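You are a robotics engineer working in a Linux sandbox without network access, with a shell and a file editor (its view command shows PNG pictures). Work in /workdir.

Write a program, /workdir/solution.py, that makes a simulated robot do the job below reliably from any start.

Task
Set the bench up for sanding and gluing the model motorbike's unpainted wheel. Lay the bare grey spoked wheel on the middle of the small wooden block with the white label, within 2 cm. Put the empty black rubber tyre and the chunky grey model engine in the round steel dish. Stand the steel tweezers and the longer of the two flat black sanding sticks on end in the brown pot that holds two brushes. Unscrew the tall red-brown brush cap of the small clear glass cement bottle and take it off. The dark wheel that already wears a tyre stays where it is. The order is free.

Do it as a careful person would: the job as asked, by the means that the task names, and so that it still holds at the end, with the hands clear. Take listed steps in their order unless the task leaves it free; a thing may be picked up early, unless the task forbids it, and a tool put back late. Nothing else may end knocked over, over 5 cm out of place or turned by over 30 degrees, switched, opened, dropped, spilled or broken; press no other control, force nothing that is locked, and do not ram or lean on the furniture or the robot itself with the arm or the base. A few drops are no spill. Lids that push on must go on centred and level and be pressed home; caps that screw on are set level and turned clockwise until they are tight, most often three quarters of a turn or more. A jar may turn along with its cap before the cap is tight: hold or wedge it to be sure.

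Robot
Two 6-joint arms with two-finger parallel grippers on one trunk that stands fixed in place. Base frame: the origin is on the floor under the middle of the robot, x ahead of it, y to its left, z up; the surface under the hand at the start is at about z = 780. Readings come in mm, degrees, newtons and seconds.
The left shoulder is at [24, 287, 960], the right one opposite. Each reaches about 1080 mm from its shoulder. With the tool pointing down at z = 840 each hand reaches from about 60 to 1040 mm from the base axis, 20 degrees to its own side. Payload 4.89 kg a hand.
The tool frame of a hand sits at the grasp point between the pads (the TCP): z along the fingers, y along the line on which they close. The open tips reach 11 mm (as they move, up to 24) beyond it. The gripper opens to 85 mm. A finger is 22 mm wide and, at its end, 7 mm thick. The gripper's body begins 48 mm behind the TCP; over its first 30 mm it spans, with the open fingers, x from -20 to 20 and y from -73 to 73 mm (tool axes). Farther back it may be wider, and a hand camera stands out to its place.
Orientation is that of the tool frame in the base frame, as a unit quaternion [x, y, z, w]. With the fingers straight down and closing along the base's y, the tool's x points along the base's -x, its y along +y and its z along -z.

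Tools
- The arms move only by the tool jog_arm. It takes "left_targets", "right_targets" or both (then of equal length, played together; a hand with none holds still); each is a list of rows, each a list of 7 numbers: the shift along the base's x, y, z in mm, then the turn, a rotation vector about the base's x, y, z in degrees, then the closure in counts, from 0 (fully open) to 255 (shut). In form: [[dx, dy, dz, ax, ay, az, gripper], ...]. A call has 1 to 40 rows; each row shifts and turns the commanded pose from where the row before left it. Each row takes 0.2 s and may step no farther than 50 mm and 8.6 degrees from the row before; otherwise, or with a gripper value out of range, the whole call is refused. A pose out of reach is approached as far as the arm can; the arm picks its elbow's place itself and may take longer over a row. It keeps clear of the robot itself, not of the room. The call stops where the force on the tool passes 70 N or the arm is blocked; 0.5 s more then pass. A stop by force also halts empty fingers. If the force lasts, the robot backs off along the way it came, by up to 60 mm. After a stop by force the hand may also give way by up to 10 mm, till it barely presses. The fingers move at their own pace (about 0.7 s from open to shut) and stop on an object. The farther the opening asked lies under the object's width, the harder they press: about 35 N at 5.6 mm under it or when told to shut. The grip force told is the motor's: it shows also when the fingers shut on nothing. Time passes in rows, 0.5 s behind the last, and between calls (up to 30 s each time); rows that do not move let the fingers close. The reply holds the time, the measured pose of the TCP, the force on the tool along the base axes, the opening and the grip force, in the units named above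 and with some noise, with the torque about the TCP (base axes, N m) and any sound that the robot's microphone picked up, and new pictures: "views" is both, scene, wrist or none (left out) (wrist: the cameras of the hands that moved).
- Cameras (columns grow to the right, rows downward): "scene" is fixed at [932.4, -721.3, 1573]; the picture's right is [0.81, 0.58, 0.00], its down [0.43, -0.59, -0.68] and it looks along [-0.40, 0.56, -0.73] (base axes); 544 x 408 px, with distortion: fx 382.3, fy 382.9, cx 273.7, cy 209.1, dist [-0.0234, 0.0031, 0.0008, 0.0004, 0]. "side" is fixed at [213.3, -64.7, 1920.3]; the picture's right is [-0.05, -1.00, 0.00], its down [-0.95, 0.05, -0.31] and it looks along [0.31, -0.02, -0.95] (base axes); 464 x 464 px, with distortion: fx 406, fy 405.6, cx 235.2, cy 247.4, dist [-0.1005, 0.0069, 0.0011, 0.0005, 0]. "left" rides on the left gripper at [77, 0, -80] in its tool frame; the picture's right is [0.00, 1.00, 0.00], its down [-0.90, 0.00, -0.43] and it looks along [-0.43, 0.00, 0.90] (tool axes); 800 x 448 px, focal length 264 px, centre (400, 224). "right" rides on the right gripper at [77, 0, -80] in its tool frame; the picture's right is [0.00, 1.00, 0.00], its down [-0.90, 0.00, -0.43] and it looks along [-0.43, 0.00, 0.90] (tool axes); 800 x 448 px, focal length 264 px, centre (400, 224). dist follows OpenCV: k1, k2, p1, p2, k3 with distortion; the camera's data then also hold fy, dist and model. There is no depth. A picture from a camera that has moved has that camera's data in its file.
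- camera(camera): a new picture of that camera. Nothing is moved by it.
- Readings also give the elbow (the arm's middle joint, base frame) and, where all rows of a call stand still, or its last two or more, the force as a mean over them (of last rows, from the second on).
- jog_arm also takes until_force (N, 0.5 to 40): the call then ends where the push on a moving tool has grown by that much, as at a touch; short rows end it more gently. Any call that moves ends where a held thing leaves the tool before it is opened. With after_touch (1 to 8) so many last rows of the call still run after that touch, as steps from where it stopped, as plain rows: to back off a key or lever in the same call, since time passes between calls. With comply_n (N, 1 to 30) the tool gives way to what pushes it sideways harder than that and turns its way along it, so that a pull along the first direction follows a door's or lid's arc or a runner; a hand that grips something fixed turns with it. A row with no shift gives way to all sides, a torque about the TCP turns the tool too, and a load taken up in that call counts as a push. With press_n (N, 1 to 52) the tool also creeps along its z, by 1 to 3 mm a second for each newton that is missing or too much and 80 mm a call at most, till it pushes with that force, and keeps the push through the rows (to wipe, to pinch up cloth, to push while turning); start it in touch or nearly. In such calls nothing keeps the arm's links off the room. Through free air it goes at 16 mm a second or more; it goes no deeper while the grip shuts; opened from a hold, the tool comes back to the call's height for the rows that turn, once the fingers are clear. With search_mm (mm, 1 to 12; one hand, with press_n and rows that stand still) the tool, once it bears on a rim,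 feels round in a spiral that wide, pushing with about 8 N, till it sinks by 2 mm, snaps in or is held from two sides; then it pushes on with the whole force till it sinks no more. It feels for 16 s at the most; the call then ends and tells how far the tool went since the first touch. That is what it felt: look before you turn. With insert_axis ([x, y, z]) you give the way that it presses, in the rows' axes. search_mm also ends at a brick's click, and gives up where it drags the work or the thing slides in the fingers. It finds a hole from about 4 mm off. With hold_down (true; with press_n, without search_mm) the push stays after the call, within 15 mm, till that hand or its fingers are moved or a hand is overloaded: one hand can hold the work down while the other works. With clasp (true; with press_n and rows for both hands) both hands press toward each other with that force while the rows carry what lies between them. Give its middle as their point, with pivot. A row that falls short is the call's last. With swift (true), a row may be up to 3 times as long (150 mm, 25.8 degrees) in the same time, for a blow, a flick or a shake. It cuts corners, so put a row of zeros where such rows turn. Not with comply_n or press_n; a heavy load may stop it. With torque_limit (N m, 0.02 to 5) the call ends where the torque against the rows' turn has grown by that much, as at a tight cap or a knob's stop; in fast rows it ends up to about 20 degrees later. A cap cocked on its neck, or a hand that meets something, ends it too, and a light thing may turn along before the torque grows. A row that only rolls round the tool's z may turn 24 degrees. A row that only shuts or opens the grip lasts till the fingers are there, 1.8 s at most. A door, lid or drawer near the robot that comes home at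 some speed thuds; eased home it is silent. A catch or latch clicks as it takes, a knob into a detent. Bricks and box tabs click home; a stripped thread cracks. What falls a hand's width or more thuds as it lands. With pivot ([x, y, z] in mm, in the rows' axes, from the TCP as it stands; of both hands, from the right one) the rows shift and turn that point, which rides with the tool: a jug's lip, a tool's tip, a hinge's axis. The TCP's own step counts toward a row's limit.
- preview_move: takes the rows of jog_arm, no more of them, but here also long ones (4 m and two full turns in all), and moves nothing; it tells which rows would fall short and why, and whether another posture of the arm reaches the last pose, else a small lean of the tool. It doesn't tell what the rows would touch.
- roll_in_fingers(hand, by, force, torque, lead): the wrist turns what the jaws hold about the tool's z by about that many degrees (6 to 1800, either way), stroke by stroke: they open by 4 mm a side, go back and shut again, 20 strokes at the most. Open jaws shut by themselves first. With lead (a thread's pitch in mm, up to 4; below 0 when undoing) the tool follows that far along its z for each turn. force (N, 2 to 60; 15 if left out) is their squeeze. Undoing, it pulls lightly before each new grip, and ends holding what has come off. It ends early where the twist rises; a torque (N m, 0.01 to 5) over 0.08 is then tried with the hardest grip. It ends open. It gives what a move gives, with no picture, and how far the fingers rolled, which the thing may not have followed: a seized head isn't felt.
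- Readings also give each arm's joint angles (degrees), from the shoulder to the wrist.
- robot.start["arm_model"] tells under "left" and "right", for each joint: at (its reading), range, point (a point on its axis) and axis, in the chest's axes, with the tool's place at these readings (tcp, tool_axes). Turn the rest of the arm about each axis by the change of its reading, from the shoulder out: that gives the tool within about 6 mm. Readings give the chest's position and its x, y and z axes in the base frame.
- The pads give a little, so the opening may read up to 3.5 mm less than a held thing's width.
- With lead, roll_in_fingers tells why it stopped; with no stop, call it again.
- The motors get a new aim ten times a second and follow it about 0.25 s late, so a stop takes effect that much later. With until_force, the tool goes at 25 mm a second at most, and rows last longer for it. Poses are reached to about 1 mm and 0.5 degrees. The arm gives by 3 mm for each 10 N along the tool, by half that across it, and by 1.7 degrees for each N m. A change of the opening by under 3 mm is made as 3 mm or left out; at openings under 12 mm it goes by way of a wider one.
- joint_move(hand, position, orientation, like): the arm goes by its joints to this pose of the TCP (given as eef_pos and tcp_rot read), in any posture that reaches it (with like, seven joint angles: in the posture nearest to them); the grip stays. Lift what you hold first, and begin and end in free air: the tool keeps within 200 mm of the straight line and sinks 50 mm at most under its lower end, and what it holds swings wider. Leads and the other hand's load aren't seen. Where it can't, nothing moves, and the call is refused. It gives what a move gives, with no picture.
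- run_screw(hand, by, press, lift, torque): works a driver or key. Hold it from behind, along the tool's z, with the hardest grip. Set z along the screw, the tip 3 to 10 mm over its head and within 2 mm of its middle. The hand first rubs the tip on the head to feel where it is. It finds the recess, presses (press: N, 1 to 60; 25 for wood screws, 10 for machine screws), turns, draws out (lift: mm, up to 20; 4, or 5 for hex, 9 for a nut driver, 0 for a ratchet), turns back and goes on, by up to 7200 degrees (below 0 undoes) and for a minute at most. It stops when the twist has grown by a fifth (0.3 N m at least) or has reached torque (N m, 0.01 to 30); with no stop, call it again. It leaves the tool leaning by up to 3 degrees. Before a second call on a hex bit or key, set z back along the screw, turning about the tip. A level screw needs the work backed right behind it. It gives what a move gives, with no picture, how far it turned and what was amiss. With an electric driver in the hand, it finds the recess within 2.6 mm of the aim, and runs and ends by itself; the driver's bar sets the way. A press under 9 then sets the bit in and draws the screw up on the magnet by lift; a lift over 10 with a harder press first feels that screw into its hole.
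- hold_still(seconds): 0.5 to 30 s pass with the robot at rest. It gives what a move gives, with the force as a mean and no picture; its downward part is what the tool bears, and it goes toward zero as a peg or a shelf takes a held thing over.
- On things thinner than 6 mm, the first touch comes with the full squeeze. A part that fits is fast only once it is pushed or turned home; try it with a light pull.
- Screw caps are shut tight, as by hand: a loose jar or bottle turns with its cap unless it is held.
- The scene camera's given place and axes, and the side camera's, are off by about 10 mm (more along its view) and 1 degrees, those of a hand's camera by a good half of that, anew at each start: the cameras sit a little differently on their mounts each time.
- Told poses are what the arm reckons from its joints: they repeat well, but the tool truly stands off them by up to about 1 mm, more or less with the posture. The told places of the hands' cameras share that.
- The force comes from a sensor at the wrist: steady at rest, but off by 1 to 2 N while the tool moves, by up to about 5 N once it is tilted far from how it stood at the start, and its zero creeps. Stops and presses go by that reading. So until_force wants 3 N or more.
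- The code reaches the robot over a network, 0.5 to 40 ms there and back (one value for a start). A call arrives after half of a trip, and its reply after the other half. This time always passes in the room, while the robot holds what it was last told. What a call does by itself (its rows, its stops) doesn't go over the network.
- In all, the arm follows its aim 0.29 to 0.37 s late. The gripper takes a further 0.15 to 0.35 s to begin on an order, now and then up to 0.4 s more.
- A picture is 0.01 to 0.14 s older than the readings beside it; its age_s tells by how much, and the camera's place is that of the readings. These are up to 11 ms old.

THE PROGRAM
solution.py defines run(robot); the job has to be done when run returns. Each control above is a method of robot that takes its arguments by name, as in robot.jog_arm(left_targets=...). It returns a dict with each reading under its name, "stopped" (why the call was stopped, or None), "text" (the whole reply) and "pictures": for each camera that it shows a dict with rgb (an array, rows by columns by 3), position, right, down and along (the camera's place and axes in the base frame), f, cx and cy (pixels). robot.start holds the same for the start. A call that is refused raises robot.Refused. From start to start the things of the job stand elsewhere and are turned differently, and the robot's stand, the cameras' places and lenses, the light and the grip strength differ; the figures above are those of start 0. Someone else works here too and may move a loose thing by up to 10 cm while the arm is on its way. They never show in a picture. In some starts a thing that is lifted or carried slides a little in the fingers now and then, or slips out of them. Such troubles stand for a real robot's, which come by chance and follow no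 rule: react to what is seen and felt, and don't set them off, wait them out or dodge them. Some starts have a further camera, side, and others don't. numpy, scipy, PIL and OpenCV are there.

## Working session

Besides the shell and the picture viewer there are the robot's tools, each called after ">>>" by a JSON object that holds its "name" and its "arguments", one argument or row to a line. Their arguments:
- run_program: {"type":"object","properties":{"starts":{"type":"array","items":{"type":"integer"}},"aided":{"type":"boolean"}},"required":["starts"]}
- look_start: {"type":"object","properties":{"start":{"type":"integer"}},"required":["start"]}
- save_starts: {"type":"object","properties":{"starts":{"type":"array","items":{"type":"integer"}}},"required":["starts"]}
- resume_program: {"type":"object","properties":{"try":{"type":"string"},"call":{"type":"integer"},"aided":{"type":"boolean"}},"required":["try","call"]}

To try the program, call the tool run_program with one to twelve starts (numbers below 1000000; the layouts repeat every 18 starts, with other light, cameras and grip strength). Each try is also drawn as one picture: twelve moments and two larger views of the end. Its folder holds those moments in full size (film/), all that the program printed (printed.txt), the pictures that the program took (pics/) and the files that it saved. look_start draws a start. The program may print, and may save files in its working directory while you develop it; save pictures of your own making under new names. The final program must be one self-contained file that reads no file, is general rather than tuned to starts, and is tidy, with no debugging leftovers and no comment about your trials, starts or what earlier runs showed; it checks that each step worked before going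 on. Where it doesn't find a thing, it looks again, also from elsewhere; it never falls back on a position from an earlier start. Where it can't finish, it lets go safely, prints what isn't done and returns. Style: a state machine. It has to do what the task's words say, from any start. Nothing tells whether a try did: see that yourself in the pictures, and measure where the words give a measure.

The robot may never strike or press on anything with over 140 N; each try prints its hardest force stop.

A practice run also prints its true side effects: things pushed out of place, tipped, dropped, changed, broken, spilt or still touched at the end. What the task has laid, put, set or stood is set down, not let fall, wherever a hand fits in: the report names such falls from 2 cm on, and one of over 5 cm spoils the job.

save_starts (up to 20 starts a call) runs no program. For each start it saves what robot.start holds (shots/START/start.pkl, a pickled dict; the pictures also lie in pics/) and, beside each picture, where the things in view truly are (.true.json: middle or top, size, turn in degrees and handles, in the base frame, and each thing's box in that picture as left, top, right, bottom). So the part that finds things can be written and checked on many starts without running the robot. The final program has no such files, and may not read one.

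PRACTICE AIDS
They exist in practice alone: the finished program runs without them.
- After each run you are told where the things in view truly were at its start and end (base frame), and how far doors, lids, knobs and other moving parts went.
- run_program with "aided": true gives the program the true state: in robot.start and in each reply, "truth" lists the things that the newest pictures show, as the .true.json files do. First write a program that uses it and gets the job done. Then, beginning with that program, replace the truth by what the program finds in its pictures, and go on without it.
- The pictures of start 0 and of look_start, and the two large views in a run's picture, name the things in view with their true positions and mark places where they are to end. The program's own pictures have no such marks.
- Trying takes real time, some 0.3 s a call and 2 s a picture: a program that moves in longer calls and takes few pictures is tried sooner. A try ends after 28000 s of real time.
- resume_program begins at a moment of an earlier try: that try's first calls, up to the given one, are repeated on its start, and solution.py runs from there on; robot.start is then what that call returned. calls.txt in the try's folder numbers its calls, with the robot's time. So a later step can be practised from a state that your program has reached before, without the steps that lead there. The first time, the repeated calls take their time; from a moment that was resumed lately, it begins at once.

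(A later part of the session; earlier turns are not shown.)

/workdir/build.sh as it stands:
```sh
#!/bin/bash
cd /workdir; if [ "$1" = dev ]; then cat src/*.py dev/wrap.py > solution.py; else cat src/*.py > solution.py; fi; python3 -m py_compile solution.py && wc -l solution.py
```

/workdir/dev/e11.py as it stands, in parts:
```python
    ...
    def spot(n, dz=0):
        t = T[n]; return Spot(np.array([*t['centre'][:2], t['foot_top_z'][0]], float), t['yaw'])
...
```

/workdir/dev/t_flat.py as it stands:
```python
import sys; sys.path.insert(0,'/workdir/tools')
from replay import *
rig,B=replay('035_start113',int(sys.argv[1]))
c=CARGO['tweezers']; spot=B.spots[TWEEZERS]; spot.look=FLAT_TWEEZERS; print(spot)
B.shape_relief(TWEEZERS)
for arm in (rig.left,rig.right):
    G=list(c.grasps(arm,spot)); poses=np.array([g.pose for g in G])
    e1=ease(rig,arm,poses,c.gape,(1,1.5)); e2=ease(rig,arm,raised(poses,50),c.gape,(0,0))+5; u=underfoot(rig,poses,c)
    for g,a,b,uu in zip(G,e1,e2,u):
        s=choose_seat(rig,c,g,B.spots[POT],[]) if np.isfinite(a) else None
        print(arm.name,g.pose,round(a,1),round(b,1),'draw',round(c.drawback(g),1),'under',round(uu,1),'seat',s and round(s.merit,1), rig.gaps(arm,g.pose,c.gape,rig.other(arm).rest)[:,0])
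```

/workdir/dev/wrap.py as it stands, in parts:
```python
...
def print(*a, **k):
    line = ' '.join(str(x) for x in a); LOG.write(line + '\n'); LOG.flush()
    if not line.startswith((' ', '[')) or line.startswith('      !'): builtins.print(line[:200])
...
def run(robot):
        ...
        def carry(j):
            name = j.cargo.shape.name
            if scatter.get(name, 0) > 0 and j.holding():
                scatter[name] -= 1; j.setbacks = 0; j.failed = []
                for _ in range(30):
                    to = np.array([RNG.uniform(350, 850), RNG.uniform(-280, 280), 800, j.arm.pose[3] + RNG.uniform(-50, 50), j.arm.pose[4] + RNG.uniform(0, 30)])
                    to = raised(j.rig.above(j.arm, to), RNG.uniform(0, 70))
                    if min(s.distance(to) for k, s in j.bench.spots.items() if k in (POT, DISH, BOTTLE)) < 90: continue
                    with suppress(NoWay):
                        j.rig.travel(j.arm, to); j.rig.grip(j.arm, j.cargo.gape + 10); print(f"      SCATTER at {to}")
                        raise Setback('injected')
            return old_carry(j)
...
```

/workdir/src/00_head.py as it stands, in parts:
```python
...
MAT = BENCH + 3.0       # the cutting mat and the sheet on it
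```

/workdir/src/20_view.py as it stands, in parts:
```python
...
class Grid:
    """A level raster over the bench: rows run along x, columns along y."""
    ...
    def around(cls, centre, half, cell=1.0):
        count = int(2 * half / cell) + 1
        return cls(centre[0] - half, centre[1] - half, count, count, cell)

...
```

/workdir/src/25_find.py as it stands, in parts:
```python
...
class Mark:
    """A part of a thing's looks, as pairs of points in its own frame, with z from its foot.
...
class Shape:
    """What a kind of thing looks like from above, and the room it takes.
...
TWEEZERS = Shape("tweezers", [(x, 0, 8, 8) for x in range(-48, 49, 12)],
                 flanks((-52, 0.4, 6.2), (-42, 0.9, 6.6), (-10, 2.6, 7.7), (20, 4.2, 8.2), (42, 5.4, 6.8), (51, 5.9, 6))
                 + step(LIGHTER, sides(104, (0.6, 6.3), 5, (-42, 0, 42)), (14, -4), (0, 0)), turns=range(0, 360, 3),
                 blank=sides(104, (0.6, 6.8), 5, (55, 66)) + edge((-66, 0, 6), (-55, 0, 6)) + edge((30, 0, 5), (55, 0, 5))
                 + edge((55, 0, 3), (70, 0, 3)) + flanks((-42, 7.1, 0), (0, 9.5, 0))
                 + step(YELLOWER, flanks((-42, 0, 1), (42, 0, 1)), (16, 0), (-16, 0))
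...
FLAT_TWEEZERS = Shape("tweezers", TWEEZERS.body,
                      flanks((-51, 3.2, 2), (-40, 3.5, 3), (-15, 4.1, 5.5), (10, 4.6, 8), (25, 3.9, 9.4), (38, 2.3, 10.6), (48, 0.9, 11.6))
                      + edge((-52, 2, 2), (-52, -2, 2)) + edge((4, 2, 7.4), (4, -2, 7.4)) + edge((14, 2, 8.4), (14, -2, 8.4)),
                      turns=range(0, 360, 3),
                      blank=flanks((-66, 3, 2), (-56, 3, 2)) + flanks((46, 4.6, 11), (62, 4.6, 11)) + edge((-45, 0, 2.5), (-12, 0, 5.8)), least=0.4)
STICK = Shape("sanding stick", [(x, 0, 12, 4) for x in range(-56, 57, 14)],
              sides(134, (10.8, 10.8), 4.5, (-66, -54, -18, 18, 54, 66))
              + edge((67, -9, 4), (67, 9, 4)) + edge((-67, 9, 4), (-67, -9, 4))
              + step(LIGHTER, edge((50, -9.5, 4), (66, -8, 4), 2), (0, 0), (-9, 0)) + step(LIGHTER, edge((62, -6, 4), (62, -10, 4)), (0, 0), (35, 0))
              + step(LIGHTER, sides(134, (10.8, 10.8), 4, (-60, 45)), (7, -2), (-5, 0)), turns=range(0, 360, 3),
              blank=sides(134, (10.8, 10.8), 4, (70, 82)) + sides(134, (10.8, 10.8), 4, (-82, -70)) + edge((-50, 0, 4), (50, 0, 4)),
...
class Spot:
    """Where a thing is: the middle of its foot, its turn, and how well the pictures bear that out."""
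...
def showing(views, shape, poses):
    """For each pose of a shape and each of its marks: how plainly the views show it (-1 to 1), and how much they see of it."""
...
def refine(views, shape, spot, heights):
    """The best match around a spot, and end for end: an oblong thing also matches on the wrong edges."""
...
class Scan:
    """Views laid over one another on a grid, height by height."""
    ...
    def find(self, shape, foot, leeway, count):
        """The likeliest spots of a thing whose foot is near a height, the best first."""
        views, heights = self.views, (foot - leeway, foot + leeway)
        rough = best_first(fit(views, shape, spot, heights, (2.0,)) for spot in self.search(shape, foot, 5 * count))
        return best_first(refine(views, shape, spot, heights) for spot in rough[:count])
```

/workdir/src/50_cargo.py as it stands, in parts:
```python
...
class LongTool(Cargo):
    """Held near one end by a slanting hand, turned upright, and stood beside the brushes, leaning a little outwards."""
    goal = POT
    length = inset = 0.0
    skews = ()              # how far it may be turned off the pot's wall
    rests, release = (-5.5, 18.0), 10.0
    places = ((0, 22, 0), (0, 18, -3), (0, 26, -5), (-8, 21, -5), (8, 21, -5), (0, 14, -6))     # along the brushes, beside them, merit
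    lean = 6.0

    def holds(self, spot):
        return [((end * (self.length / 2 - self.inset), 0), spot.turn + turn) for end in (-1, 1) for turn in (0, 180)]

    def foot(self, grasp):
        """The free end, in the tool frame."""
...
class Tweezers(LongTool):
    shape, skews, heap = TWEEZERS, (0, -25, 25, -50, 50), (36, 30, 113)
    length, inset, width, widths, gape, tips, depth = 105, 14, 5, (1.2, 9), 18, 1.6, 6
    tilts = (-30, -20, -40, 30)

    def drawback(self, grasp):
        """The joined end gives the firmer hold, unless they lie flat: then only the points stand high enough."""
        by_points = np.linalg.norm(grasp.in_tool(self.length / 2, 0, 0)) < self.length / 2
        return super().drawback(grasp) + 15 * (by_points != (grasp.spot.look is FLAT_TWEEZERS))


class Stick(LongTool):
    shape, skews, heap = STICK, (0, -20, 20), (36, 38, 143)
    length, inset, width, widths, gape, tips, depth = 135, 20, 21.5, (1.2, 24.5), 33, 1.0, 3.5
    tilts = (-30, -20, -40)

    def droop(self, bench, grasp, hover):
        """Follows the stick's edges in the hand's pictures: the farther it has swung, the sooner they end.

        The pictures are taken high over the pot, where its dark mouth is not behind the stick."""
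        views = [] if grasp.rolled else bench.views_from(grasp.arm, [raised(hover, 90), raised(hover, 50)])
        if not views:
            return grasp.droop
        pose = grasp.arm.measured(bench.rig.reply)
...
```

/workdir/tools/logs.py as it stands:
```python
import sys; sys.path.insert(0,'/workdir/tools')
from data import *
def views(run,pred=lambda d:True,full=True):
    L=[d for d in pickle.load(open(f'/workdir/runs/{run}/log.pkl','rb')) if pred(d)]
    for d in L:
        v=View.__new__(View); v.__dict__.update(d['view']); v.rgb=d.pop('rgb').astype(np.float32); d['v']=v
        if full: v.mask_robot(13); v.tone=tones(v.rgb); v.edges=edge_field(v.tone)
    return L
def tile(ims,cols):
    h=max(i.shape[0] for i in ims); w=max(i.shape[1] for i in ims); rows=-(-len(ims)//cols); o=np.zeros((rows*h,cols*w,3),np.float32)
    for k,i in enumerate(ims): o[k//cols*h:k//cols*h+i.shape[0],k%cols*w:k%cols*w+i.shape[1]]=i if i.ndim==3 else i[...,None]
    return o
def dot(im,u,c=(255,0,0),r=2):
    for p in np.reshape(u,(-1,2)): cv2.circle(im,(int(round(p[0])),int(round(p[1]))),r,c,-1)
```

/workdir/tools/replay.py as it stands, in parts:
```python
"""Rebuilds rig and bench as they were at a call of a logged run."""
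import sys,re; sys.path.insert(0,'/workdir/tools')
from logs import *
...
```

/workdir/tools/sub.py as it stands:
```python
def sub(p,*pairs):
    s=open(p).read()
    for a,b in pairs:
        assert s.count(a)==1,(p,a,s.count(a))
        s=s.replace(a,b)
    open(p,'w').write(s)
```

```bash
cd /workdir && cat > dev/t_prop.py <<'EOF'
import sys; sys.path.insert(0,'/workdir/tools')
from replay import *
import time
def propped(shape, rise):
    def lift(marks):
        return [Mark(*(p + np.outer(abs(rise) / 2 + rise * p[:, 0] / 105, [0, 0, 1]) for p in (mark.first, mark.second)), mark.cue) for mark in marks]
    return Shape(shape.name, shape.body, lift(shape.outline), shape.turns, blank=lift(shape.blank), least=shape.least)
L=views('035_start110',lambda d:272<=d['call']<=286)
print([d['call'] for d in L])
sc=Scan([d['v'] for d in L[:4]],Grid.around(np.array([758.8,-86.4,790]),161.5,1.5))
for rise in (0,-6,-10,-14,-18,10):
    t=time.time(); f=sc.find(propped(TWEEZERS,rise),MAT-1,4,4); print(rise,[(s.at.round(),round(s.turn),round(s.score,2)) for s in f[:3]],time.time()-t)
for rise in (0,-6,-10,-14,-18):
    s=refine(sc.views,propped(TWEEZERS,rise),Spot(np.array([742,-121,782.]),-176.),(778,790)); print(rise,s.at,s.turn,s.score); print(showing(sc.views,s.look,s.pose)[0].round(1))
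EOF
timeout 500 python3 dev/t_prop.py
```

```text
[275, 278, 281, 284]
0 [(array([ 788., -176.,  780.]), 88, 0.45), (array([ 788., -195.,  781.]), -90, 0.41), (array([814., -34., 782.]), -169, 0.34)] 2.6900086402893066
-6 [(array([ 788., -175.,  778.]), 87, 0.44), (array([ 787., -195.,  780.]), 80, 0.42), (array([785., -40., 783.]), 0, 0.31)] 2.5146050453186035
-10 [(array([ 787., -177.,  778.]), 86, 0.44), (array([ 760., -187.,  779.]), 93, 0.3), (array([785., -39., 780.]), 0, 0.3)] 1.9537584781646729
-14 [(array([ 783., -180.,  784.]), 86, 0.35), (array([ 760., -186.,  779.]), 93, 0.31), (array([792., -39., 778.]), 1, 0.31)] 2.0204126834869385
-18 [(array([ 783., -179.,  782.]), 84, 0.34), (array([ 759., -186.,  779.]), 92, 0.31), (array([791., -40., 778.]), 1, 0.29)] 2.055644989013672
10 [(array([ 784., -202.,  784.]), 86, 0.44), (array([ 786., -179.,  778.]), 91, 0.36), (array([821., -74., 778.]), -141, 0.34)] 1.752194881439209
0 [ 742.9 -125.4  784. ] -174.18 0.25433451909569926
[[ 0.4  0.6  0.7  0.3  0.6  0.5  0.6  0.6  0.3  0.4 -0.2  0.4  0.3  0.9 -0.  -0.  -0.   0.1 -0.   0.  -0.3 -0.5  0.5 -0.1 -0.3  0.1 -0.4]]
-6 [ 742.3 -125.5  781.9] -174.82 0.29046525606890117
[[ 0.7  0.6  0.7  0.2  0.7  0.6  0.6  0.7  0.4  0.3 -0.1  0.5  0.2  0.9 -0.  -0.   0.1  0.  -0.1 -0.  -0.3 -0.5  0.5 -0.1 -0.3  0.1 -0.4]]
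-10 [ 741.7 -125.7  780.4] -174.82 0.29344262322711123
[[ 0.6  0.5  0.7  0.3  0.6  0.6  0.5  0.6  0.3  0.3 -0.   0.5  0.3  0.9 -0.  -0.   0.1  0.  -0.  -0.1 -0.3 -0.5  0.5 -0.  -0.3  0.  -0.4]]
-14 [ 741.7 -125.5  778. ] -175.51999999999998 0.2882171726506388
[[ 0.4  0.3  0.7  0.2  0.7  0.6  0.6  0.7  0.4  0.4 -0.   0.5  0.2  0.9 -0.  -0.   0.1 -0.  -0.  -0.1 -0.3 -0.5  0.5 -0.  -0.3  0.1 -0.4]]
-18 [ 742.3 -126.   778. ] -176.0 0.2555131925701646
[[ 0.2  0.2  0.5  0.1  0.7  0.6  0.6  0.6  0.5  0.5  0.1  0.5  0.3  0.9 -0.1 -0.   0.1 -0.  -0.  -0.1 -0.2 -0.5  0.5 -0.  -0.3  0.1 -0.4]]
```

```bash
cd /workdir && cp -r src old/src_ctx9 && cat > /tmp/e.py <<'EOF'
import sys; sys.path.insert(0,'/workdir/tools')
from sub import sub
sub('src/50_cargo.py',
("""    length = inset = 0.0
    skews = ()              # how far it may be turned off the pot's wall
""","""    length = 0.0
    insets = {}             # for each way that it may lie, how far from an end it is held
    skews = ()              # how far it may be turned off the pot's wall
"""),
("(self.length / 2 - self.inset), 0)","(self.length / 2 - self.insets[spot.look]), 0)"),
("""    length, inset, width, widths, gape, tips, depth = 105, 14, 5, (1.2, 9), 18, 1.6, 6
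    tilts = (-30, -20, -40, 30)
""","""    length, width, widths, gape, tips, depth = 105, 5, (1.2, 10.5), 18, 1.6, 6
    tilts, insets = (-30, -20, -40, 30), {TWEEZERS: 14, FLAT_TWEEZERS: 29}
"""),
("unless they lie flat: then only the points stand high enough.","unless they lie flat: then the other end stands higher."),
("""    length, inset, width, widths, gape, tips, depth = 135, 20, 21.5, (1.2, 24.5), 33, 1.0, 3.5
    tilts = (-30, -20, -40)
""","""    length, width, widths, gape, tips, depth = 135, 21.5, (1.2, 24.5), 33, 1.0, 3.5
    tilts, insets = (-30, -20, -40), {STICK: 20}
"""))
EOF
python3 /tmp/e.py; grep -n "inset" src/*.py dev/wrap.py; ./build.sh; timeout 500 python3 dev/t_flat.py 425; sed -n 1,56p dev/wrap.py | cut -c1-200; sed -n 62,100p dev/wrap.py | cut -c1-220
```

```text
src/50_cargo.py:159:    insets = {}             # for each way that it may lie, how far from an end it is held
src/50_cargo.py:166:        return [((end * (self.length / 2 - self.insets[spot.look]), 0), spot.turn + turn) for end in (-1, 1) for turn in (0, 180)]
src/50_cargo.py:190:    tilts, insets = (-30, -20, -40, 30), {TWEEZERS: 14, FLAT_TWEEZERS: 29}
src/50_cargo.py:201:    tilts, insets = (-30, -20, -40), {STICK: 20}
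1891 solution.py
Spot(at=array([676.5,  75.9, 782.6]), turn=101.0, score=1, look=<data.Shape object at 0x7fa30e69f230>, close=False)
left [682.   47.8 810.9 -79.  -30. ] 12.1 12.1 draw 15.0 under 1.7 seat 3.9 [48.9 29.8  1.2]
left [671.  104.  810.9 101.  -30. ] -inf 10.1 draw 0.0 under 33.2 seat None [ 46.4  -9.7 -41.5]
left [681.5  50.  810.9 -79.  -20. ] 12.1 12.1 draw 18.3 under 0.0 seat -0.9 [49.7 31.5  0.3]
left [671.5 101.8 810.9 101.  -20. ] -inf 10.1 draw 3.3 under 26.6 seat None [ 49.7 -10.7 -42.5]
left [682.5  45.  810.  -79.  -40. ] 12.1 12.1 draw 18.3 under 0.6 seat 9.2 [38.3 26.2  1.8]
left [670.5 106.8 810.  101.  -40. ] -62.1 10.1 draw 3.3 under 34.2 seat 8.3 [ 36.3  -6.1 -40.7]
left [ 682.    47.8  810.9 -259.    30. ] -inf -inf draw 35.0 under 1.7 seat None [-52.2  29.8   1.2]
left [682.   47.8 810.9 101.   30. ] 10.0 10.0 draw 35.0 under 1.7 seat 5.1 [42.2 29.8  1.2]
left [671.  104.  810.9 -79.   30. ] -inf 12.0 draw 20.0 under 33.2 seat None [ 46.4  -9.7 -41.5]
right [682.   47.8 810.9 -79.  -30. ] 10.4 10.4 draw 15.0 under 1.7 seat 1.5 [45.2 29.8  1.2]
right [671.  104.  810.9 101.  -30. ] -inf 11.8 draw 0.0 under 33.2 seat None [ 29.4  -9.7 -41.5]
right [681.5  50.  810.9 -79.  -20. ] 10.4 10.4 draw 18.3 under 0.0 seat -3.2 [49.7 31.5  0.3]
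right [671.5 101.8 810.9 101.  -20. ] -inf 11.8 draw 3.3 under 26.6 seat None [ 38.7 -10.7 -42.5]
right [682.5  45.  810.  -79.  -40. ] 10.4 10.4 draw 18.3 under 0.6 seat 6.1 [35.1 26.2  1.8]
right [670.5 106.8 810.  101.  -40. ] -63.2 7.6 draw 3.3 under 34.2 seat 5.1 [ 16.5  -6.1 -40.7]
right [682.   47.8 810.9 101.   30. ] 11.7 11.7 draw 35.0 under 1.7 seat 8.0 [45.2 29.8  1.2]
right [671.  104.  810.9 -79.   30. ] -inf 10.3 draw 20.0 under 33.2 seat None [ 29.4  -9.7 -41.5]


# ======== development logging ========
import pickle, sys, time, traceback
NAMES={'wheel':'grey spoked wheel','tyre':'black rubber tyre','engine':'grey model engine','tweezers':'steel tweezers','sanding stick':'broad sanding stick','cement bottle':'glass cement bottle','wood
np.set_printoptions(suppress=True, precision=1, linewidth=200)
import builtins
LOG = open('log.txt', 'w'); CALLS = open('replies.txt', 'w')
def print(*a, **k):
    line = ' '.join(str(x) for x in a); LOG.write(line + '\n'); LOG.flush()
    if not line.startswith((' ', '[')) or line.startswith('      !'): builtins.print(line[:200])
class Proxy:
    def __init__(s, robot):
        s.r, s.start, s.Refused, s.T, s.n, s.t, s.views, s.tag = robot, robot.start, robot.Refused, {}, 0, 0, [], ''
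        s.note(robot.start); s.armed = False
    def note(s, rep):
        s.t = rep.get('t', s.t)
        for t in rep.get('truth') or []:
            p = t.get('centre') or t.get('top')
            if p is None: continue
            o = s.T.get(t['name'])
            if o is not None:
                q = o.get('centre') or o.get('top')
                if np.linalg.norm(np.subtract(p, q)) > 3 and t['name'] not in ('tweezer leg', 'dish'): print(f"      ~{s.n} {t['name']} {np.array(q)} -> {np.array(p)} yaw {o.get('yaw')}->{t.get('yaw')
            s.T[t['name']] = t
    def __getattr__(s, name):
        def call(**k):
            drop = name == 'jog_arm' and s.armed and s.tag.split(':')[0] in ('carry', 'lay_cap') and s.holder() + '_targets' in k and len(k[s.holder() + '_targets']) > 6
            if drop:
                key = s.holder() + '_targets'; rows = [list(r) for r in k[key]]; at = int(RNG.integers(2, len(rows) - 1)); rows = rows[:at + 1]
                for r in rows[max(at - 1, 0):]: r[6] = max(r[6] - 55, 0)
                k = {key: rows}; s.armed = False; print(f"      DROP at row {at}")
            rep = getattr(s.r, name)(**k); s.n += 1; s.note(rep)
            if drop: rep['stopped'] = 'the held thing left the tool (injected)'
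            CALLS.write(f"== {s.n} {name} {s.tag}\n{rep.get('text', '')}\n")
            if rep.get('stopped') and 'as was asked' not in rep['stopped']: print(f"      ! call {s.n}: {rep['stopped']}")
            extra = [l for l in rep.get('text', '').split('\n') if 'sound' in l.lower() or 'thud' in l.lower()]
            if extra: print(f"      ! call {s.n}: {extra}")
            return rep
        return call
    def err(s, shape, spot):
        t = s.T.get(NAMES[shape.name]) if shape.name != 'steel dish' else s.T.get('dish')
        if t is None: return ''
        c = np.array((t.get('centre') or t.get('top'))[:2]); yaw = t.get('yaw', 0)
        if shape is ENGINE: c = c + 7.2 * heading(yaw)[:2] + 1.3 * heading(yaw + 90)[:2]
        if shape is TWEEZERS: c = c - 2 * heading(yaw + 90)[:2]
        return f"err {spot.at[:2] - c} turn {wrap(spot.turn - yaw) if shape.turnable else 0:.0f}"
def patch(cls, name, after):
    if not hasattr(cls, name): return
    old = getattr(cls, name)
    def new(self, *a, **k):
        out = old(self, *a, **k); after(self, out, *a); return out
    setattr(cls, name, new)
def run(robot):
    P = Proxy(robot); t0 = time.time()
    def keep(rig, v, arm):
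    for c in (Cargo, Tyre): patch(c, 'seize', lambda c, out, rig, arm: print(f"      squeeze {rig.reading(arm, 'opening')} {rig.reading(arm, 'grip_force')}"))
    patch(Bench, 'note', lambda b, out, shape, c, *a: print(f"      look {shape.name} at {c[:2]}: " + ' '.join(f"{l.at[:2].round()}{l.score:.2f}{'c' if l.close else ''}{'F' if l.look is FLAT_TWEEZERS else ''}" for l in b
    patch(Bench, 'locate', lambda b, out, shape, *a: print(f"      located {shape.name} {out.at} {out.turn:.0f} s {out.score:.2f} {P.err(shape, out)}"))
    patch(Bench, 'inspect', lambda b, out, p, *a: sys._getframe(2).f_code.co_name == 'explore' and print(f"      explore {p} {out}"))
    patch(Stick, 'droop', lambda c, out, *a: print(f"      droop {out}"))
    def show_found(cls):
        patch(cls, 'in_place', lambda c, out, found, goal, views: print(f"      in_place {c.shape.name} {out} " + f"{(found.at - goal.at).round()}{found.score:.2f}"))
    show_found(Wheel); show_found(Cargo); show_found(Tyre)
    patch(Transfer, 'plan_seat', lambda j, out, *a: print(f"      seat {j.seat.pose} off {j.seat.offset} m {j.seat.merit:.1f}"))
    patch(Uncapping, 'hold_bottle', lambda j, out: print(f"      holder {j.holder.name} {j.yaw:.0f} turner {j.middle:.0f}"))
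    patch(Uncapping, 'pull_on_bottle', lambda j, out: print(f"      pull {out}"))
    patch(Bench, 'survey', lambda b, out, shapes, *a: print(f"      lamp {b.rig.lamp} true {P.T.get('lamp head', {}).get('centre')} mounts {b.rig.mounts}\n" + '\n'.join(f"      {s.name}: " + ' '.join(f"{l.at[:2].round()}
    patch(Transfer, 'start', lambda j, out: j.grasp and print(f"      grasp {j.arm.name} {j.grasp.pose}"))
    def trace(cls, name):
        old = getattr(cls, name)
        def new(self):
            P.tag = ('survey' if name == 'search' or (cls is Job and name == 'start') else name) + ':' + (self.cargo.shape.name if cls is Transfer else 'cap' if cls is Uncapping else '')
            print(f"[{P.n} t{P.t:.0f} r{time.time() - t0:.0f}] {P.tag}", flush=True); return old(self)
        new.__name__ = name; setattr(cls, name, new)
    for cls in (Job, Transfer, Uncapping):
        for name in STATES:
            if hasattr(cls, name): trace(cls, name)
    try:
        job = Job(P); P.holder = lambda: 'left' if len(job.rig.left.load) else 'right'
        drops, moves = dict(DROPS), dict(MOVES)
        def arm_drop(name):
            P.armed = drops.get(name, 0) > 0; drops[name] = drops.get(name, 0) - 1
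        patch(Transfer, 'take', lambda j, out: arm_drop(j.cargo.shape.name))
        patch(Uncapping, 'release_bottle', lambda j, out: arm_drop('cap'))
        old_locate = Bench.locate
        def locate(b, shape):
            spot = old_locate(b, shape); due = moves.get(shape.name, 0) > 0 and (shape not in LEDGES or P.tag.startswith('carry'))
            if due:
                moves[shape.name] -= 1; shift = RNG.uniform(25, 100) * heading(RNG.uniform(0, 360)); spot.at = spot.at + shift; b.shape_relief(); print(f"      MOVE {shape.name} {shift}")
            return spot
        Bench.locate = locate
        old_carry = Transfer.carry
        def carry(j):
            name = j.cargo.shape.name
```

```bash
cd /workdir && sed -i "s/^ONLY = .*/ONLY = ['tweezers']/; s/^SCATTER = .*/SCATTER = {'tweezers': 5}/" dev/wrap.py && sed -i "s/raised(j.rig.above(j.arm, to), RNG.uniform(0, 70))/raised(j.rig.above(j.arm, to), RNG.uniform(30, 90))/" dev/wrap.py && ./build.sh dev
```

```text
2016 solution.py
```

>>> {"name": "run_program", "arguments": {
  "starts": [113,104,116],
  "aided": true
}}

```text
start 113: the program ran to its end; ended at 420 s after 310 calls; force stops 0; side effects: none; picture: runs/036_start113/film.png
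truly, at the start (base frame, mm): grey spoked wheel middle [780.0, 76.0, 791.0], turned -75.0 degrees; wooden display base middle [471.0, 448.0, 789.0], turned 155.0 degrees; black rubber tyre middle [787.0, 222.0, 790.0]; dish top [351.0, 37.0, 794.0], turned -102.0 degrees; grey model engine middle [671.0, 135.0, 796.0], turned -133.0 degrees; steel tweezers middle [726.0, -13.0, 788.0], turned -155.0 degrees; brush pot middle [408.0, -106.0, 822.0], turned -104.0 degrees; broad sanding stick middle [802.0, -200.0, 785.0], turned -154.0 degrees; glass cement bottle middle [829.0, -88.0, 806.0], turned -94.0 degrees; green paint brush middle [414.0, -125.0, 848.0], turned -14.0 degrees; white paint brush middle [393.0, -119.0, 848.0], turned -15.0 degrees; timer dial middle [575.0, -285.0, 828.0], turned to 0.0 degrees (shut 0.0, open 355.0); left mouse button middle [653.0, -150.0, 810.0], turned to -0.0 degrees (shut 0.0, open 2.0); right mouse button middle [656.0, -185.0, 810.0], turned to -0.0 degrees (shut 0.0, open 2.0); black computer mouse middle [630.0, -169.0, 801.0], turned -87.0 degrees; kitchen timer middle [575.0, -285.0, 797.0], turned -90.0 degrees
truly, at the end (base frame, mm): grey spoked wheel middle [780.0, 77.0, 791.0], turned -73.0 degrees; wooden display base middle [471.0, 448.0, 789.0], turned 155.0 degrees; black rubber tyre middle [787.0, 222.0, 790.0]; dish top [351.0, 37.0, 794.0], turned -102.0 degrees; grey model engine middle [669.0, 131.0, 796.0], turned -142.0 degrees; steel tweezers middle [377.0, -99.0, 840.0], turned 166.0 degrees; brush pot middle [409.0, -106.0, 822.0], turned -104.0 degrees; broad sanding stick middle [802.0, -200.0, 785.0], turned -154.0 degrees; glass cement bottle middle [829.0, -88.0, 806.0], turned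 -94.0 degrees; wooden stirrer middle [557.0, 655.0, 781.0], turned -88.0 degrees; yellow paint brush middle [592.0, 640.0, 782.0], turned -96.0 degrees; blue paint brush middle [631.0, 665.0, 783.0], turned -85.0 degrees; pencil middle [600.0, -525.0, 784.0], turned -2.0 degrees; red paint brush middle [666.0, 655.0, 782.0], turned -92.0 degrees; magnifying glass middle [650.0, -650.0, 789.0], turned -20.0 degrees
truly, parts that move: timer dial turns from 0 (shut) to 355 (open) degrees: 0 at the start, 0 to 0 on the way, 0 at the end; left mouse button turns from 0 (shut) to 2 (open) degrees: -0 at the start, -0 to -0 on the way, -0 at the end; right mouse button turns from 0 (shut) to 2 (open) degrees: -0 at the start, -0 to -0 on the way, -0 at the end; lamp head turns from -25 (shut) to 45 (open) degrees: 0 at the start, 0 to 0 on the way, 0 at the end; tweezer leg turns from 0 (shut) to 6 (open) degrees: -0 at the start, -0 to 6.5 on the way, -0 at the end; scroll wheel turns from 0 (shut) to 360 (open) degrees: 0 at the start, 0 to 0 on the way, 0 at the end; nipper handle turns from 0 (shut) to 18 (open) degrees: -0 at the start, -0 to -0 on the way, -0 at the end
      ! call 124: ['heard: thud']
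carry: injected
      ! call 151: ['heard: thud']
carry: injected
approach: the tweezers is no longer where it was
      ! call 208: ['heard: thud']
carry: injected
carry: injected
      ! call 262: ['heard: thud']
carry: injected
Not done: the wheel is not at the wooden block; the engine is not at the steel dish; the tyre is not at the steel dish; the sanding stick is not at the brush pot; the cap is not off the bottle
end calls 310 t 420 real 733 rss 627

start 104: the program ran to its end; ended at 1023 s after 735 calls; force stops 0; side effects: cement tipped; cement was pushed out of place; picture: runs/036_start104/film.png
truly, at the start (base frame, mm): grey spoked wheel middle [643.0, 167.0, 791.0], turned -95.0 degrees; wooden display base middle [359.0, 442.0, 789.0], turned -24.0 degrees; black rubber tyre middle [736.0, 222.0, 790.0]; dish top [404.0, -165.0, 794.0], turned 68.0 degrees; grey model engine middle [642.0, -23.0, 796.0], turned -165.0 degrees; steel tweezers middle [635.0, 70.0, 788.0], turned -87.0 degrees; brush pot middle [236.0, -285.0, 822.0], turned -32.0 degrees; broad sanding stick middle [752.0, -200.0, 785.0], turned -154.0 degrees; glass cement bottle middle [779.0, -88.0, 806.0], turned -94.0 degrees; timer dial middle [525.0, -285.0, 828.0], turned to 0.0 degrees (shut 0.0, open 355.0); right mouse button middle [606.0, -185.0, 810.0], turned to -0.0 degrees (shut 0.0, open 2.0); left mouse button middle [603.0, -150.0, 810.0], turned to -0.0 degrees (shut 0.0, open 2.0); black computer mouse middle [580.0, -169.0, 801.0], turned -87.0 degrees; scroll wheel middle [612.0, -167.0, 802.0], turned to 0.0 degrees (shut 0.0, open 360.0); kitchen timer middle [525.0, -285.0, 797.0], turned -90.0 degrees; steel parts dish middle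 [404.0, -165.0, 801.0], turned 68.0 degrees
truly, at the end (base frame, mm): grey spoked wheel middle [638.0, 167.0, 791.0], turned -96.0 degrees; wooden display base middle [359.0, 442.0, 789.0], turned -24.0 degrees; black rubber tyre middle [736.0, 222.0, 790.0]; dish top [404.0, -165.0, 794.0], turned 68.0 degrees; grey model engine middle [641.0, -22.0, 796.0], turned -166.0 degrees; steel tweezers middle [257.0, -280.0, 832.0], turned 117.0 degrees; brush pot middle [236.0, -287.0, 822.0], turned -33.0 degrees; broad sanding stick middle [752.0, -200.0, 785.0], turned -154.0 degrees; glass cement bottle middle [822.0, -105.0, 804.0], turned -133.0 degrees; wooden stirrer middle [507.0, 655.0, 781.0], turned -88.0 degrees; yellow paint brush middle [542.0, 641.0, 782.0], turned -96.0 degrees; pencil middle [550.0, -525.0, 784.0], turned -2.0 degrees; magnifying glass middle [600.0, -650.0, 789.0], turned -20.0 degrees; lamp head middle [690.0, 518.0, 1173.0], turned to 0.0 degrees (shut -25.0, open 45.0)
truly, parts that move: timer dial turns from 0 (shut) to 355 (open) degrees: 0 at the start, 0 to 0 on the way, 0 at the end; right mouse button turns from 0 (shut) to 2 (open) degrees: -0 at the start, -0 to -0 on the way, -0 at the end; left mouse button turns from 0 (shut) to 2 (open) degrees: -0 at the start, -0 to -0 on the way, -0 at the end; scroll wheel turns from 0 (shut) to 360 (open) degrees: 0 at the start, 0 to 0 on the way, 0 at the end; lamp head turns from -25 (shut) to 45 (open) degrees: 0 at the start, 0 to 0 on the way, 0 at the end; tweezer leg turns from 0 (shut) to 6 (open) degrees: -0 at the start, -0.4 to 2.8 on the way, -0 at the end; nipper handle turns from 0 (shut) to 18 (open) degrees: -0 at the start, -0 to -0 on the way, -0 at the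 end; turntable switch turns from 0 (shut) to 24 (open) degrees: -0 at the start, -0 to -0 on the way, -0 at the end
      ! call 124: ['heard: thud']
carry: injected
carry: injected
find_fallen: the tweezers is not to be seen
start: the tweezers is not to be seen
      ! call 420: ['heard: thud']
start: the tweezers is not to be seen
      ! call 562: ['heard: thud']
carry: injected
carry: injected
      ! call 620: ['heard: thud']
carry: injected
set_down: the tweezers did not come to rest in its place
Not done: the wheel is not at the wooden block; the engine is not at the steel dish; the tyre is not at the steel dish; the sanding stick is not at the brush pot; the cap is not off the bottle
end calls 735 t 1023 real 1916 rss 1079

start 116: the program ran to its end; ended at 867 s after 635 calls; force stops 0; side effects: dish was pushed out of place; picture: runs/036_start116/film.png
truly, at the start (base frame, mm): grey spoked wheel middle [640.0, -73.0, 788.0], turned -142.0 degrees; wooden display base middle [546.0, 179.0, 789.0], turned -107.0 degrees; black rubber tyre middle [887.0, 122.0, 790.0]; dish top [439.0, -46.0, 794.0], turned 69.0 degrees; grey model engine middle [750.0, 54.0, 796.0], turned 33.0 degrees; steel tweezers middle [797.0, -86.0, 788.0], turned 50.0 degrees; brush pot middle [362.0, -297.0, 822.0], turned -83.0 degrees; broad sanding stick middle [902.0, -300.0, 785.0], turned -154.0 degrees; glass cement bottle middle [929.0, -188.0, 806.0], turned -94.0 degrees; green paint brush middle [375.0, -312.0, 848.0], turned 8.0 degrees; timer dial middle [675.0, -385.0, 828.0], turned to 0.0 degrees (shut 0.0, open 355.0); white paint brush middle [353.0, -315.0, 848.0], turned 7.0 degrees; kitchen timer middle [675.0, -385.0, 797.0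], turned -90.0 degrees; black computer mouse middle [730.0, -269.0, 801.0], turned -87.0 degrees; left mouse button middle [753.0, -251.0, 810.0], turned to -0.0 degrees (shut 0.0, open 2.0); right mouse button middle [756.0, -285.0, 810.0], turned to -0.0 degrees (shut 0.0, open 2.0)
truly, at the end (base frame, mm): grey spoked wheel middle [640.0, -73.0, 788.0], turned -142.0 degrees; wooden display base middle [546.0, 179.0, 789.0], turned -107.0 degrees; black rubber tyre middle [887.0, 122.0, 790.0]; dish top [374.0, -110.0, 794.0], turned 93.0 degrees; grey model engine middle [749.0, 54.0, 796.0], turned 33.0 degrees; steel tweezers middle [334.0, -303.0, 840.0], turned -108.0 degrees; brush pot middle [357.0, -297.0, 822.0], turned -88.0 degrees; broad sanding stick middle [902.0, -300.0, 785.0], turned -154.0 degrees; glass cement bottle middle [929.0, -188.0, 806.0], turned -94.0 degrees; white paint brush middle [348.0, -313.0, 847.0], turned -1.0 degrees; green paint brush middle [366.0, -313.0, 847.0], turned 6.0 degrees; tweezer leg middle [332.0, -307.0, 832.0], turned to -0.0 degrees (shut 0.0, open 6.0)
truly, parts that move: timer dial turns from 0 (shut) to 355 (open) degrees: 0 at the start, 0 to 0 on the way, 0 at the end; left mouse button turns from 0 (shut) to 2 (open) degrees: -0 at the start, -0 to -0 on the way, -0 at the end; right mouse button turns from 0 (shut) to 2 (open) degrees: -0 at the start, -0 to -0 on the way, -0 at the end; lamp head turns from -25 (shut) to 45 (open) degrees: 0 at the start, 0 to 0 on the way, 0 at the end; tweezer leg turns from 0 (shut) to 6 (open) degrees: -0 at the start, -0 to 0.5 on the way, -0 at the end; scroll wheel turns from 0 (shut) to 360 (open) degrees: 0 at the start, 0 to 0 on the way, 0 at the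 end; nipper handle turns from 0 (shut) to 18 (open) degrees: -0 at the start, -0 to -0 on the way, -0 at the end
      ! call 124: ['heard: thud']
carry: injected
find_fallen: the tweezers is not to be seen
new: the fingers did not shut on the tweezers
      ! call 379: stopped in row 3 (left hand): the held thing left the tool; the commanded pose is now the measured one
new: the left hand was stopped: stopped in row 3 (left hand): the held thing left the tool; the commanded pose is now the measured one
carry: injected
carry: injected
carry: injected
carry: injected
Not done: the wheel is not at the wooden block; the engine is not at the steel dish; the tyre is not at the steel dish; the sanding stick is not at the brush pot; the cap is not off the bottle
end calls 635 t 867 real 1459 rss 938
```

```bash
cd /workdir && grep -n "cement bottle \[\|! call\|SCATTER\|^\[.*survey\|^new\|^find\|^start\|^set_d\|squeeze\|located tweez" runs/036_start104/log.txt | cut -c1-170 | head -60
```

```text
1:[0 t0 r0] survey:
16:      located tweezers [630.6  68.4 782.6] -87 s 0.75 err [-2.4 -1.5] turn 0
21:      squeeze 3.6 44.2
25:      ! call 124: ['heard: thud']
26:      SCATTER at [499.8  93.6 901.   87.5 -25.6]
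36:      located tweezers [484.4  61.3 778. ] 85 s 0.49 err [ 7.4 -1.1] turn -174
39:      located tweezers [484.4  61.3 778. ] 85 s 0.49 err [ 7.4 -1.1] turn -174
46:      squeeze 2.4 36.5
50:      SCATTER at [612.8 -79.4 917.1 -78.8 -29.9]
91:      ~287 glass cement bottle [779. -88. 806.] -> [ 822. -105.  804.] yaw -94.0->-133.0
102:find_fallen: the tweezers is not to be seen
104:[309 t376 r732] survey:tweezers
122:start: the tweezers is not to be seen
124:[383 t461 r931] survey:tweezers
138:      ! call 420: ['heard: thud']
143:start: the tweezers is not to be seen
145:[459 t568 r1159] survey:tweezers
151:      located tweezers [675.1 122.8 781.4] 87 s 0.71 err [-2.9 -2.1] turn -0
156:      squeeze 8.0 43.5
160:      ! call 562: ['heard: thud']
161:      SCATTER at [418.9 163.6 899.3 -79.4 -35.3]
167:      located tweezers [413.2 192.4 779.9] 99 s 0.59 err [-0.7  0. ] turn -1
170:      located tweezers [413.2 192.4 779.9] 99 s 0.59 err [-0.7  0. ] turn -1
175:      squeeze 8.0 43.7
179:      SCATTER at [562.8  39.6 894.6  60.  -10.9]
185:      located tweezers [562.8  27.6 783.5] 54 s 0.63 err [-6.8  0.8] turn 1
188:      located tweezers [562.8  27.6 783.5] 54 s 0.63 err [-6.8  0.8] turn 1
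193:      squeeze 3.2 43.7
197:      ! call 620: ['heard: thud']
198:      SCATTER at [ 756.4  162.6  904.6 -141.9   -8.7]
208:      located tweezers [753.7 169.3 782.3] 36 s 0.51 err [0.5 1.9] turn -1
211:      located tweezers [753.7 169.3 782.3] 36 s 0.51 err [0.5 1.9] turn -1
216:      squeeze 8.0 43.7
226:set_down: the tweezers did not come to rest in its place
```

```bash
cd /workdir && grep -n "dish \[\|! call\|SCATTER\|^\[.*survey\|^new\|^find\|^start\|^set_d\|squeeze\|located tweez" runs/036_start116/log.txt | cut -c1-170 | head -60
```

```text
1:[0 t0 r0] survey:
16:      located tweezers [799.  -90.9 785.1] 51 s 0.52 err [ 0.4 -3.7] turn 1
21:      squeeze 3.1 34.9
25:      ! call 124: ['heard: thud']
26:      SCATTER at [531.7 171.7 923.7 -80.2  -3.8]
36:find_fallen: the tweezers is not to be seen
38:[186 t222 r404] survey:tweezers
44:      located tweezers [533.9 126.9 797.7] 93 s 0.39 err [-2.1  4.9] turn 1
49:      squeeze 0.0 27.5
50:new: the fingers did not shut on the tweezers
61:      located tweezers [534.4 125.  792.5] 90 s 0.39 err [-1.6  3. ] turn -2
66:      squeeze 7.9 34.5
68:      ! call 379: stopped in row 3 (left hand): the held thing left the tool; the commanded pose is now the measured one
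69:new: the left hand was stopped: stopped in row 3 (left hand): the held thing left the tool; the commanded pose is now the measured one
79:      located tweezers [530.1 129.1 795.3] 90 s 0.43 err [0.1 5.1] turn 1
82:      located tweezers [530.1 129.1 795.3] 90 s 0.43 err [0.1 5.1] turn 1
87:      squeeze 7.7 35.1
90:      ~453 steel parts dish [439. -46. 801.] -> [ 362. -112.  809.] yaw 69.0->89.0
92:      ~454 steel parts dish [ 362. -112.  809.] -> [ 368. -107.  801.] yaw 89.0->87.0
93:      SCATTER at [352.6 -83.6 876.   70.8 -25. ]
103:      located tweezers [384.3 -74.7 822.1] 74 s 0.39 err [-1.6  7.8] turn -3
106:      located tweezers [384.3 -74.7 822.1] 74 s 0.39 err [-1.6  7.8] turn -3
111:      squeeze 7.9 34.6
115:      SCATTER at [669.8  75.3 916.9 105.6 -15. ]
121:      located tweezers [666.7  77.6 781.1] 110 s 0.64 err [-0.2 -2. ] turn 1
124:      located tweezers [666.7  77.6 781.1] 110 s 0.64 err [-0.2 -2. ] turn 1
129:      squeeze 8.4 34.6
133:      SCATTER at [629.  272.4 877.8 150.4 -23.3]
139:      located tweezers [624.8 276.6 780.8] 149 s 0.73 err [-0.2 -2.2] turn -0
142:      located tweezers [624.8 276.6 780.8] 149 s 0.73 err [-0.2 -2.2] turn -0
147:      squeeze 8.4 34.8
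151:      SCATTER at [800.7 -18.2 891.1 145.   -0.7]
157:      located tweezers [791.7  -7.6 783.2] 141 s 0.71 err [-0.5 -1.2] turn -1
160:      located tweezers [791.7  -7.6 783.2] 141 s 0.71 err [-0.5 -1.2] turn -1
165:      squeeze 7.9 35.1
171:      ~615 steel parts dish [ 368. -107.  801.] -> [ 374. -110.  801.] yaw 87.0->93.0
```

```bash
cd /workdir && sed -n 47,101p runs/036_start104/log.txt | cut -c1-260; sed -n 136,142p runs/036_start104/log.txt | cut -c1-200; sed -n 212,240p runs/036_start104/log.txt | cut -c1-200
```

```text
      ~196 steel tweezers [479.  65. 790.] -> [479.  65. 805.] yaw -104.0->-104.0
      ~198 steel tweezers [479.  65. 805.] -> [599. -34. 895.] yaw -104.0->-88.0
      ~199 steel tweezers [599. -34. 895.] -> [585. -37. 895.] yaw -88.0->-88.0
      SCATTER at [612.8 -79.4 917.1 -78.8 -29.9]
carry: injected
[199 t256 r470] recover:tweezers
[201 t257 r473] find_fallen:tweezers
      located brush pot [ 234.9 -284.1  778.9] -29 s 0.53 err [-1.1  0.9] turn 3
      ~203 steel tweezers [585. -37. 895.] -> [557. -53. 858.] yaw -88.0->-11.0
      ~206 steel tweezers [557. -53. 858.] -> [607.  17. 857.] yaw -11.0->-11.0
      ~209 steel tweezers [607.  17. 857.] -> [656. -54. 857.] yaw -11.0->-11.0
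      ~212 steel tweezers [656. -54. 857.] -> [ 606. -123.  857.] yaw -11.0->-11.0
      look tweezers at [604.3 -36.7]: [734. -37.]0.48 [604.  93.]0.48 [474. -37.]0.48 [ 604. -167.]0.48
      ~215 steel tweezers [ 607. -123.  857.] -> [689. -58. 857.] yaw -11.0->-5.0
      ~218 steel tweezers [689. -58. 857.] -> [732.  17. 857.] yaw -5.0->-5.0
      ~221 steel tweezers [732.  17. 857.] -> [788. -48. 857.] yaw -5.0->-5.0
      ~224 steel tweezers [788. -47. 857.] -> [ 745. -122.  858.] yaw -5.0->-5.0
      look tweezers at [734.3 -36.7]: [604.  93.]0.48 [474. -37.]0.48 [ 604. -167.]0.48 [854.  69.]0.43F [890. -42.]0.39F [861.  74.]0.39F
      ~227 steel tweezers [ 746. -122.  858.] -> [560.  70. 857.] yaw -5.0->-2.0
      ~230 steel tweezers [561.  70. 857.] -> [599. 147. 858.] yaw -2.0->-2.0
      ~233 steel tweezers [599. 147. 858.] -> [659.  85. 857.] yaw -2.0->-2.0
      ~236 steel tweezers [659.  85. 857.] -> [621.   9. 857.] yaw -2.0->-2.0
      look tweezers at [604.3  93.3]: [474. -37.]0.48 [ 604. -167.]0.48 [854.  69.]0.43F [890. -42.]0.39F [861.  74.]0.39F
      ~239 steel tweezers [621.   8. 857.] -> [425. -47. 857.] yaw -2.0->-19.0
      ~242 steel tweezers [425. -47. 857.] -> [485.  16. 857.] yaw -18.0->-19.0
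      ~245 steel tweezers [484.  16. 857.] -> [524. -60. 858.] yaw -19.0->-19.0
      ~248 steel tweezers [524. -60. 858.] -> [ 465. -123.  858.] yaw -19.0->-19.0
      look tweezers at [474.3 -36.7]: [ 604. -167.]0.48 [854.  69.]0.43F [890. -42.]0.39F [861.  74.]0.39F
      ~251 steel tweezers [ 465. -123.  858.] -> [ 556. -177.  857.] yaw -18.0->-18.0
      ~254 steel tweezers [ 556. -177.  857.] -> [ 614. -114.  857.] yaw -18.0->-18.0
      ~257 steel tweezers [ 614. -114.  857.] -> [ 655. -190.  857.] yaw -18.0->-18.0
      ~260 steel tweezers [ 655. -190.  857.] -> [ 596. -253.  857.] yaw -18.0->-18.0
      look tweezers at [ 604.3 -166.7]: [854.  69.]0.43F [890. -42.]0.39F [861.  74.]0.39F
      ~263 steel tweezers [ 596. -253.  857.] -> [787.  32. 882.] yaw -18.0->2.0
      ~266 steel tweezers [787.  32. 882.] -> [816. 114. 881.] yaw 2.0->2.0
      ~269 steel tweezers [816. 114. 881.] -> [884.  61. 882.] yaw 2.0->2.0
      ~272 steel tweezers [884.  61. 882.] -> [855. -21. 881.] yaw 2.0->2.0
      look tweezers at [853.9  68.9]: [890. -42.]0.39F [752.  37.]0.46F [753.  36.]0.46F [954.  62.]0.37 [960.  63.]0.35
      ~275 steel tweezers [855. -21. 881.] -> [710.  12. 863.] yaw 3.0->0.0
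      ~278 steel tweezers [710.  12. 862.] -> [746.  90. 862.] yaw 0.0->0.0
      ~281 steel tweezers [746.  90. 862.] -> [808.  30. 863.] yaw 0.0->0.0
      ~284 steel tweezers [808.  30. 863.] -> [772. -48. 863.] yaw 0.0->0.0
      look tweezers at [752.5  36.7]: [890. -42.]0.39F [954.  62.]0.37 [960.  63.]0.35 [884. -37.]0.42F [754.  34.]0.37cF
      ~287 steel tweezers [773. -48. 863.] -> [914. -47. 856.] yaw 1.0->122.0
      ~287 glass cement bottle [779. -88. 806.] -> [ 822. -105.  804.] yaw -94.0->-133.0
      ~287 brown brush cap [779. -88. 817.] -> [ 830. -112.  803.] yaw -94.0->-133.0
      ~290 steel tweezers [914. -47. 856.] -> [828. -55. 856.] yaw 122.0->122.0
      ~293 steel tweezers [828. -55. 856.] -> [849.  29. 857.] yaw 122.0->122.0
      ~296 steel tweezers [849.  29. 857.] -> [934.  37. 856.] yaw 122.0->122.0
      look tweezers at [884.3 -36.6]: [754.  34.]0.37cF [954.  62.]0.37 [960.  63.]0.35
      ~299 steel tweezers [934.  36. 857.] -> [985.  56. 855.] yaw 122.0->129.0
      ~302 steel tweezers [985.  56. 855.] -> [901.  37. 855.] yaw 129.0->130.0
      ~305 steel tweezers [901.  37. 855.] -> [911. 123. 855.] yaw 130.0->130.0
      ~308 steel tweezers [911. 123. 855.] -> [995. 142. 855.] yaw 130.0->130.0
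      look tweezers at [953.8  62.5]: [754.  34.]0.37cF [862.  73.]0.35F
      ~420 grey spoked wheel [643. 167. 791.] -> [639. 167. 791.] yaw -95.0->-96.0
      ~420 steel tweezers [821.  62. 946.] -> [676. 125. 790.] yaw 89.0->87.0
      ! call 420: ['heard: thud']
      lamp [ 685.7  520.9 1168. ] true [690.0, 518.0, 1173.0] mounts {'left': array([-0.1,  0.4,  0.3,  5.8, -0.3,  3.2]), 'right': array([-0.2, -0.3,  0.2,  1.8,  3.6, -7.7])}
      tweezers: [323. 377.]0.26 [ 924. -101.]0.25 [ 698. -129.]0.24 [ 720. -174.]0.23 [ 720. -173.]0.20 [330. 375.]0.20 [ 889. -270.]0.18 [ 995. -309.]0.18 [853. 106.]0.17 [ 989. -307.]0.16 [318. 445.
[459 t568 r1159] start:tweezers
      located brush pot [ 234.9 -284.1  778.9] -29 s 0.53 err [-1.1  0.9] turn 3
      grasp left [ 728.3  150.6  809.7 -143.7  -40. ]
[682 t914 r1739] approach:tweezers
[688 t937 r1765] take:tweezers
      feel 12.6 at [ 729.9  152.3  810.4 -143.7  -40. ]
      squeeze 8.0 43.7
      ~692 steel tweezers [753. 169. 791.] -> [753. 169. 807.] yaw 37.0->37.0
[692 t943 r1786] carry:tweezers
      located brush pot [ 234.9 -284.1  778.9] -29 s 0.53 err [-1.1  0.9] turn 3
      seat [ 260.1 -238.3  870.3 -118.9   53.4] off [10.6 19.3  9. ] m 6.2
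      ~694 steel tweezers [753. 169. 807.] -> [ 248. -257.  955.] yaw 37.0->-127.0
      ~697 steel tweezers [ 248. -257.  955.] -> [ 248. -257.  925.] yaw -128.0->-130.0
[697 t950 r1800] set_down:tweezers
      ~698 steel tweezers [ 248. -257.  925.] -> [ 248. -258.  854.] yaw -130.0->-127.0
      feel 27.9 at [ 258.9 -239.   889.1 -118.7   53.6]
set_down: the tweezers did not come to rest in its place
[698 t955 r1807] recover:tweezers
      ~699 steel tweezers [ 248. -258.  854.] -> [ 248. -257.  924.] yaw -127.0->176.0
[699 t957 r1809] carry:tweezers
      ~701 steel tweezers [ 248. -257.  924.] -> [ 301. -254. 1001.] yaw 177.0->-156.0
      ~704 steel tweezers [ 301. -254. 1001.] -> [ 318. -170. 1001.] yaw -156.0->-156.0
      ~707 steel tweezers [ 318. -170. 1001.] -> [ 390. -215. 1000.] yaw -156.0->-156.0
      ~710 steel tweezers [ 390. -215. 1000.] -> [ 373. -299. 1000.] yaw -156.0->-156.0
      look brush pot at [ 234.9 -284.1]: [ 365. -284.]0.29 [ 235. -154.]0.29 [ 235. -414.]0.29 [780. 438.]0.17 [205. 471.]0.14 [ 235. -288.]0.51c
      located brush pot [ 234.8 -288.3  779. ] -25 s 0.51 err [-1.2 -3.3] turn 8
      seat [ 258.3 -237.1  870.4 -114.6   53.4] off [10.8 23.6  9. ] m -0.7
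      ~713 steel tweezers [ 373. -299. 1000.] -> [ 250. -259.  951.] yaw -156.0->-125.0
      ~716 steel tweezers [ 250. -259.  951.] -> [ 249. -259.  920.] yaw -125.0->-126.0
[716 t982 r1853] set_down:tweezers
      ~717 steel tweezers [ 249. -259.  920.] -> [ 250. -258.  849.] yaw -126.0->-126.0
```

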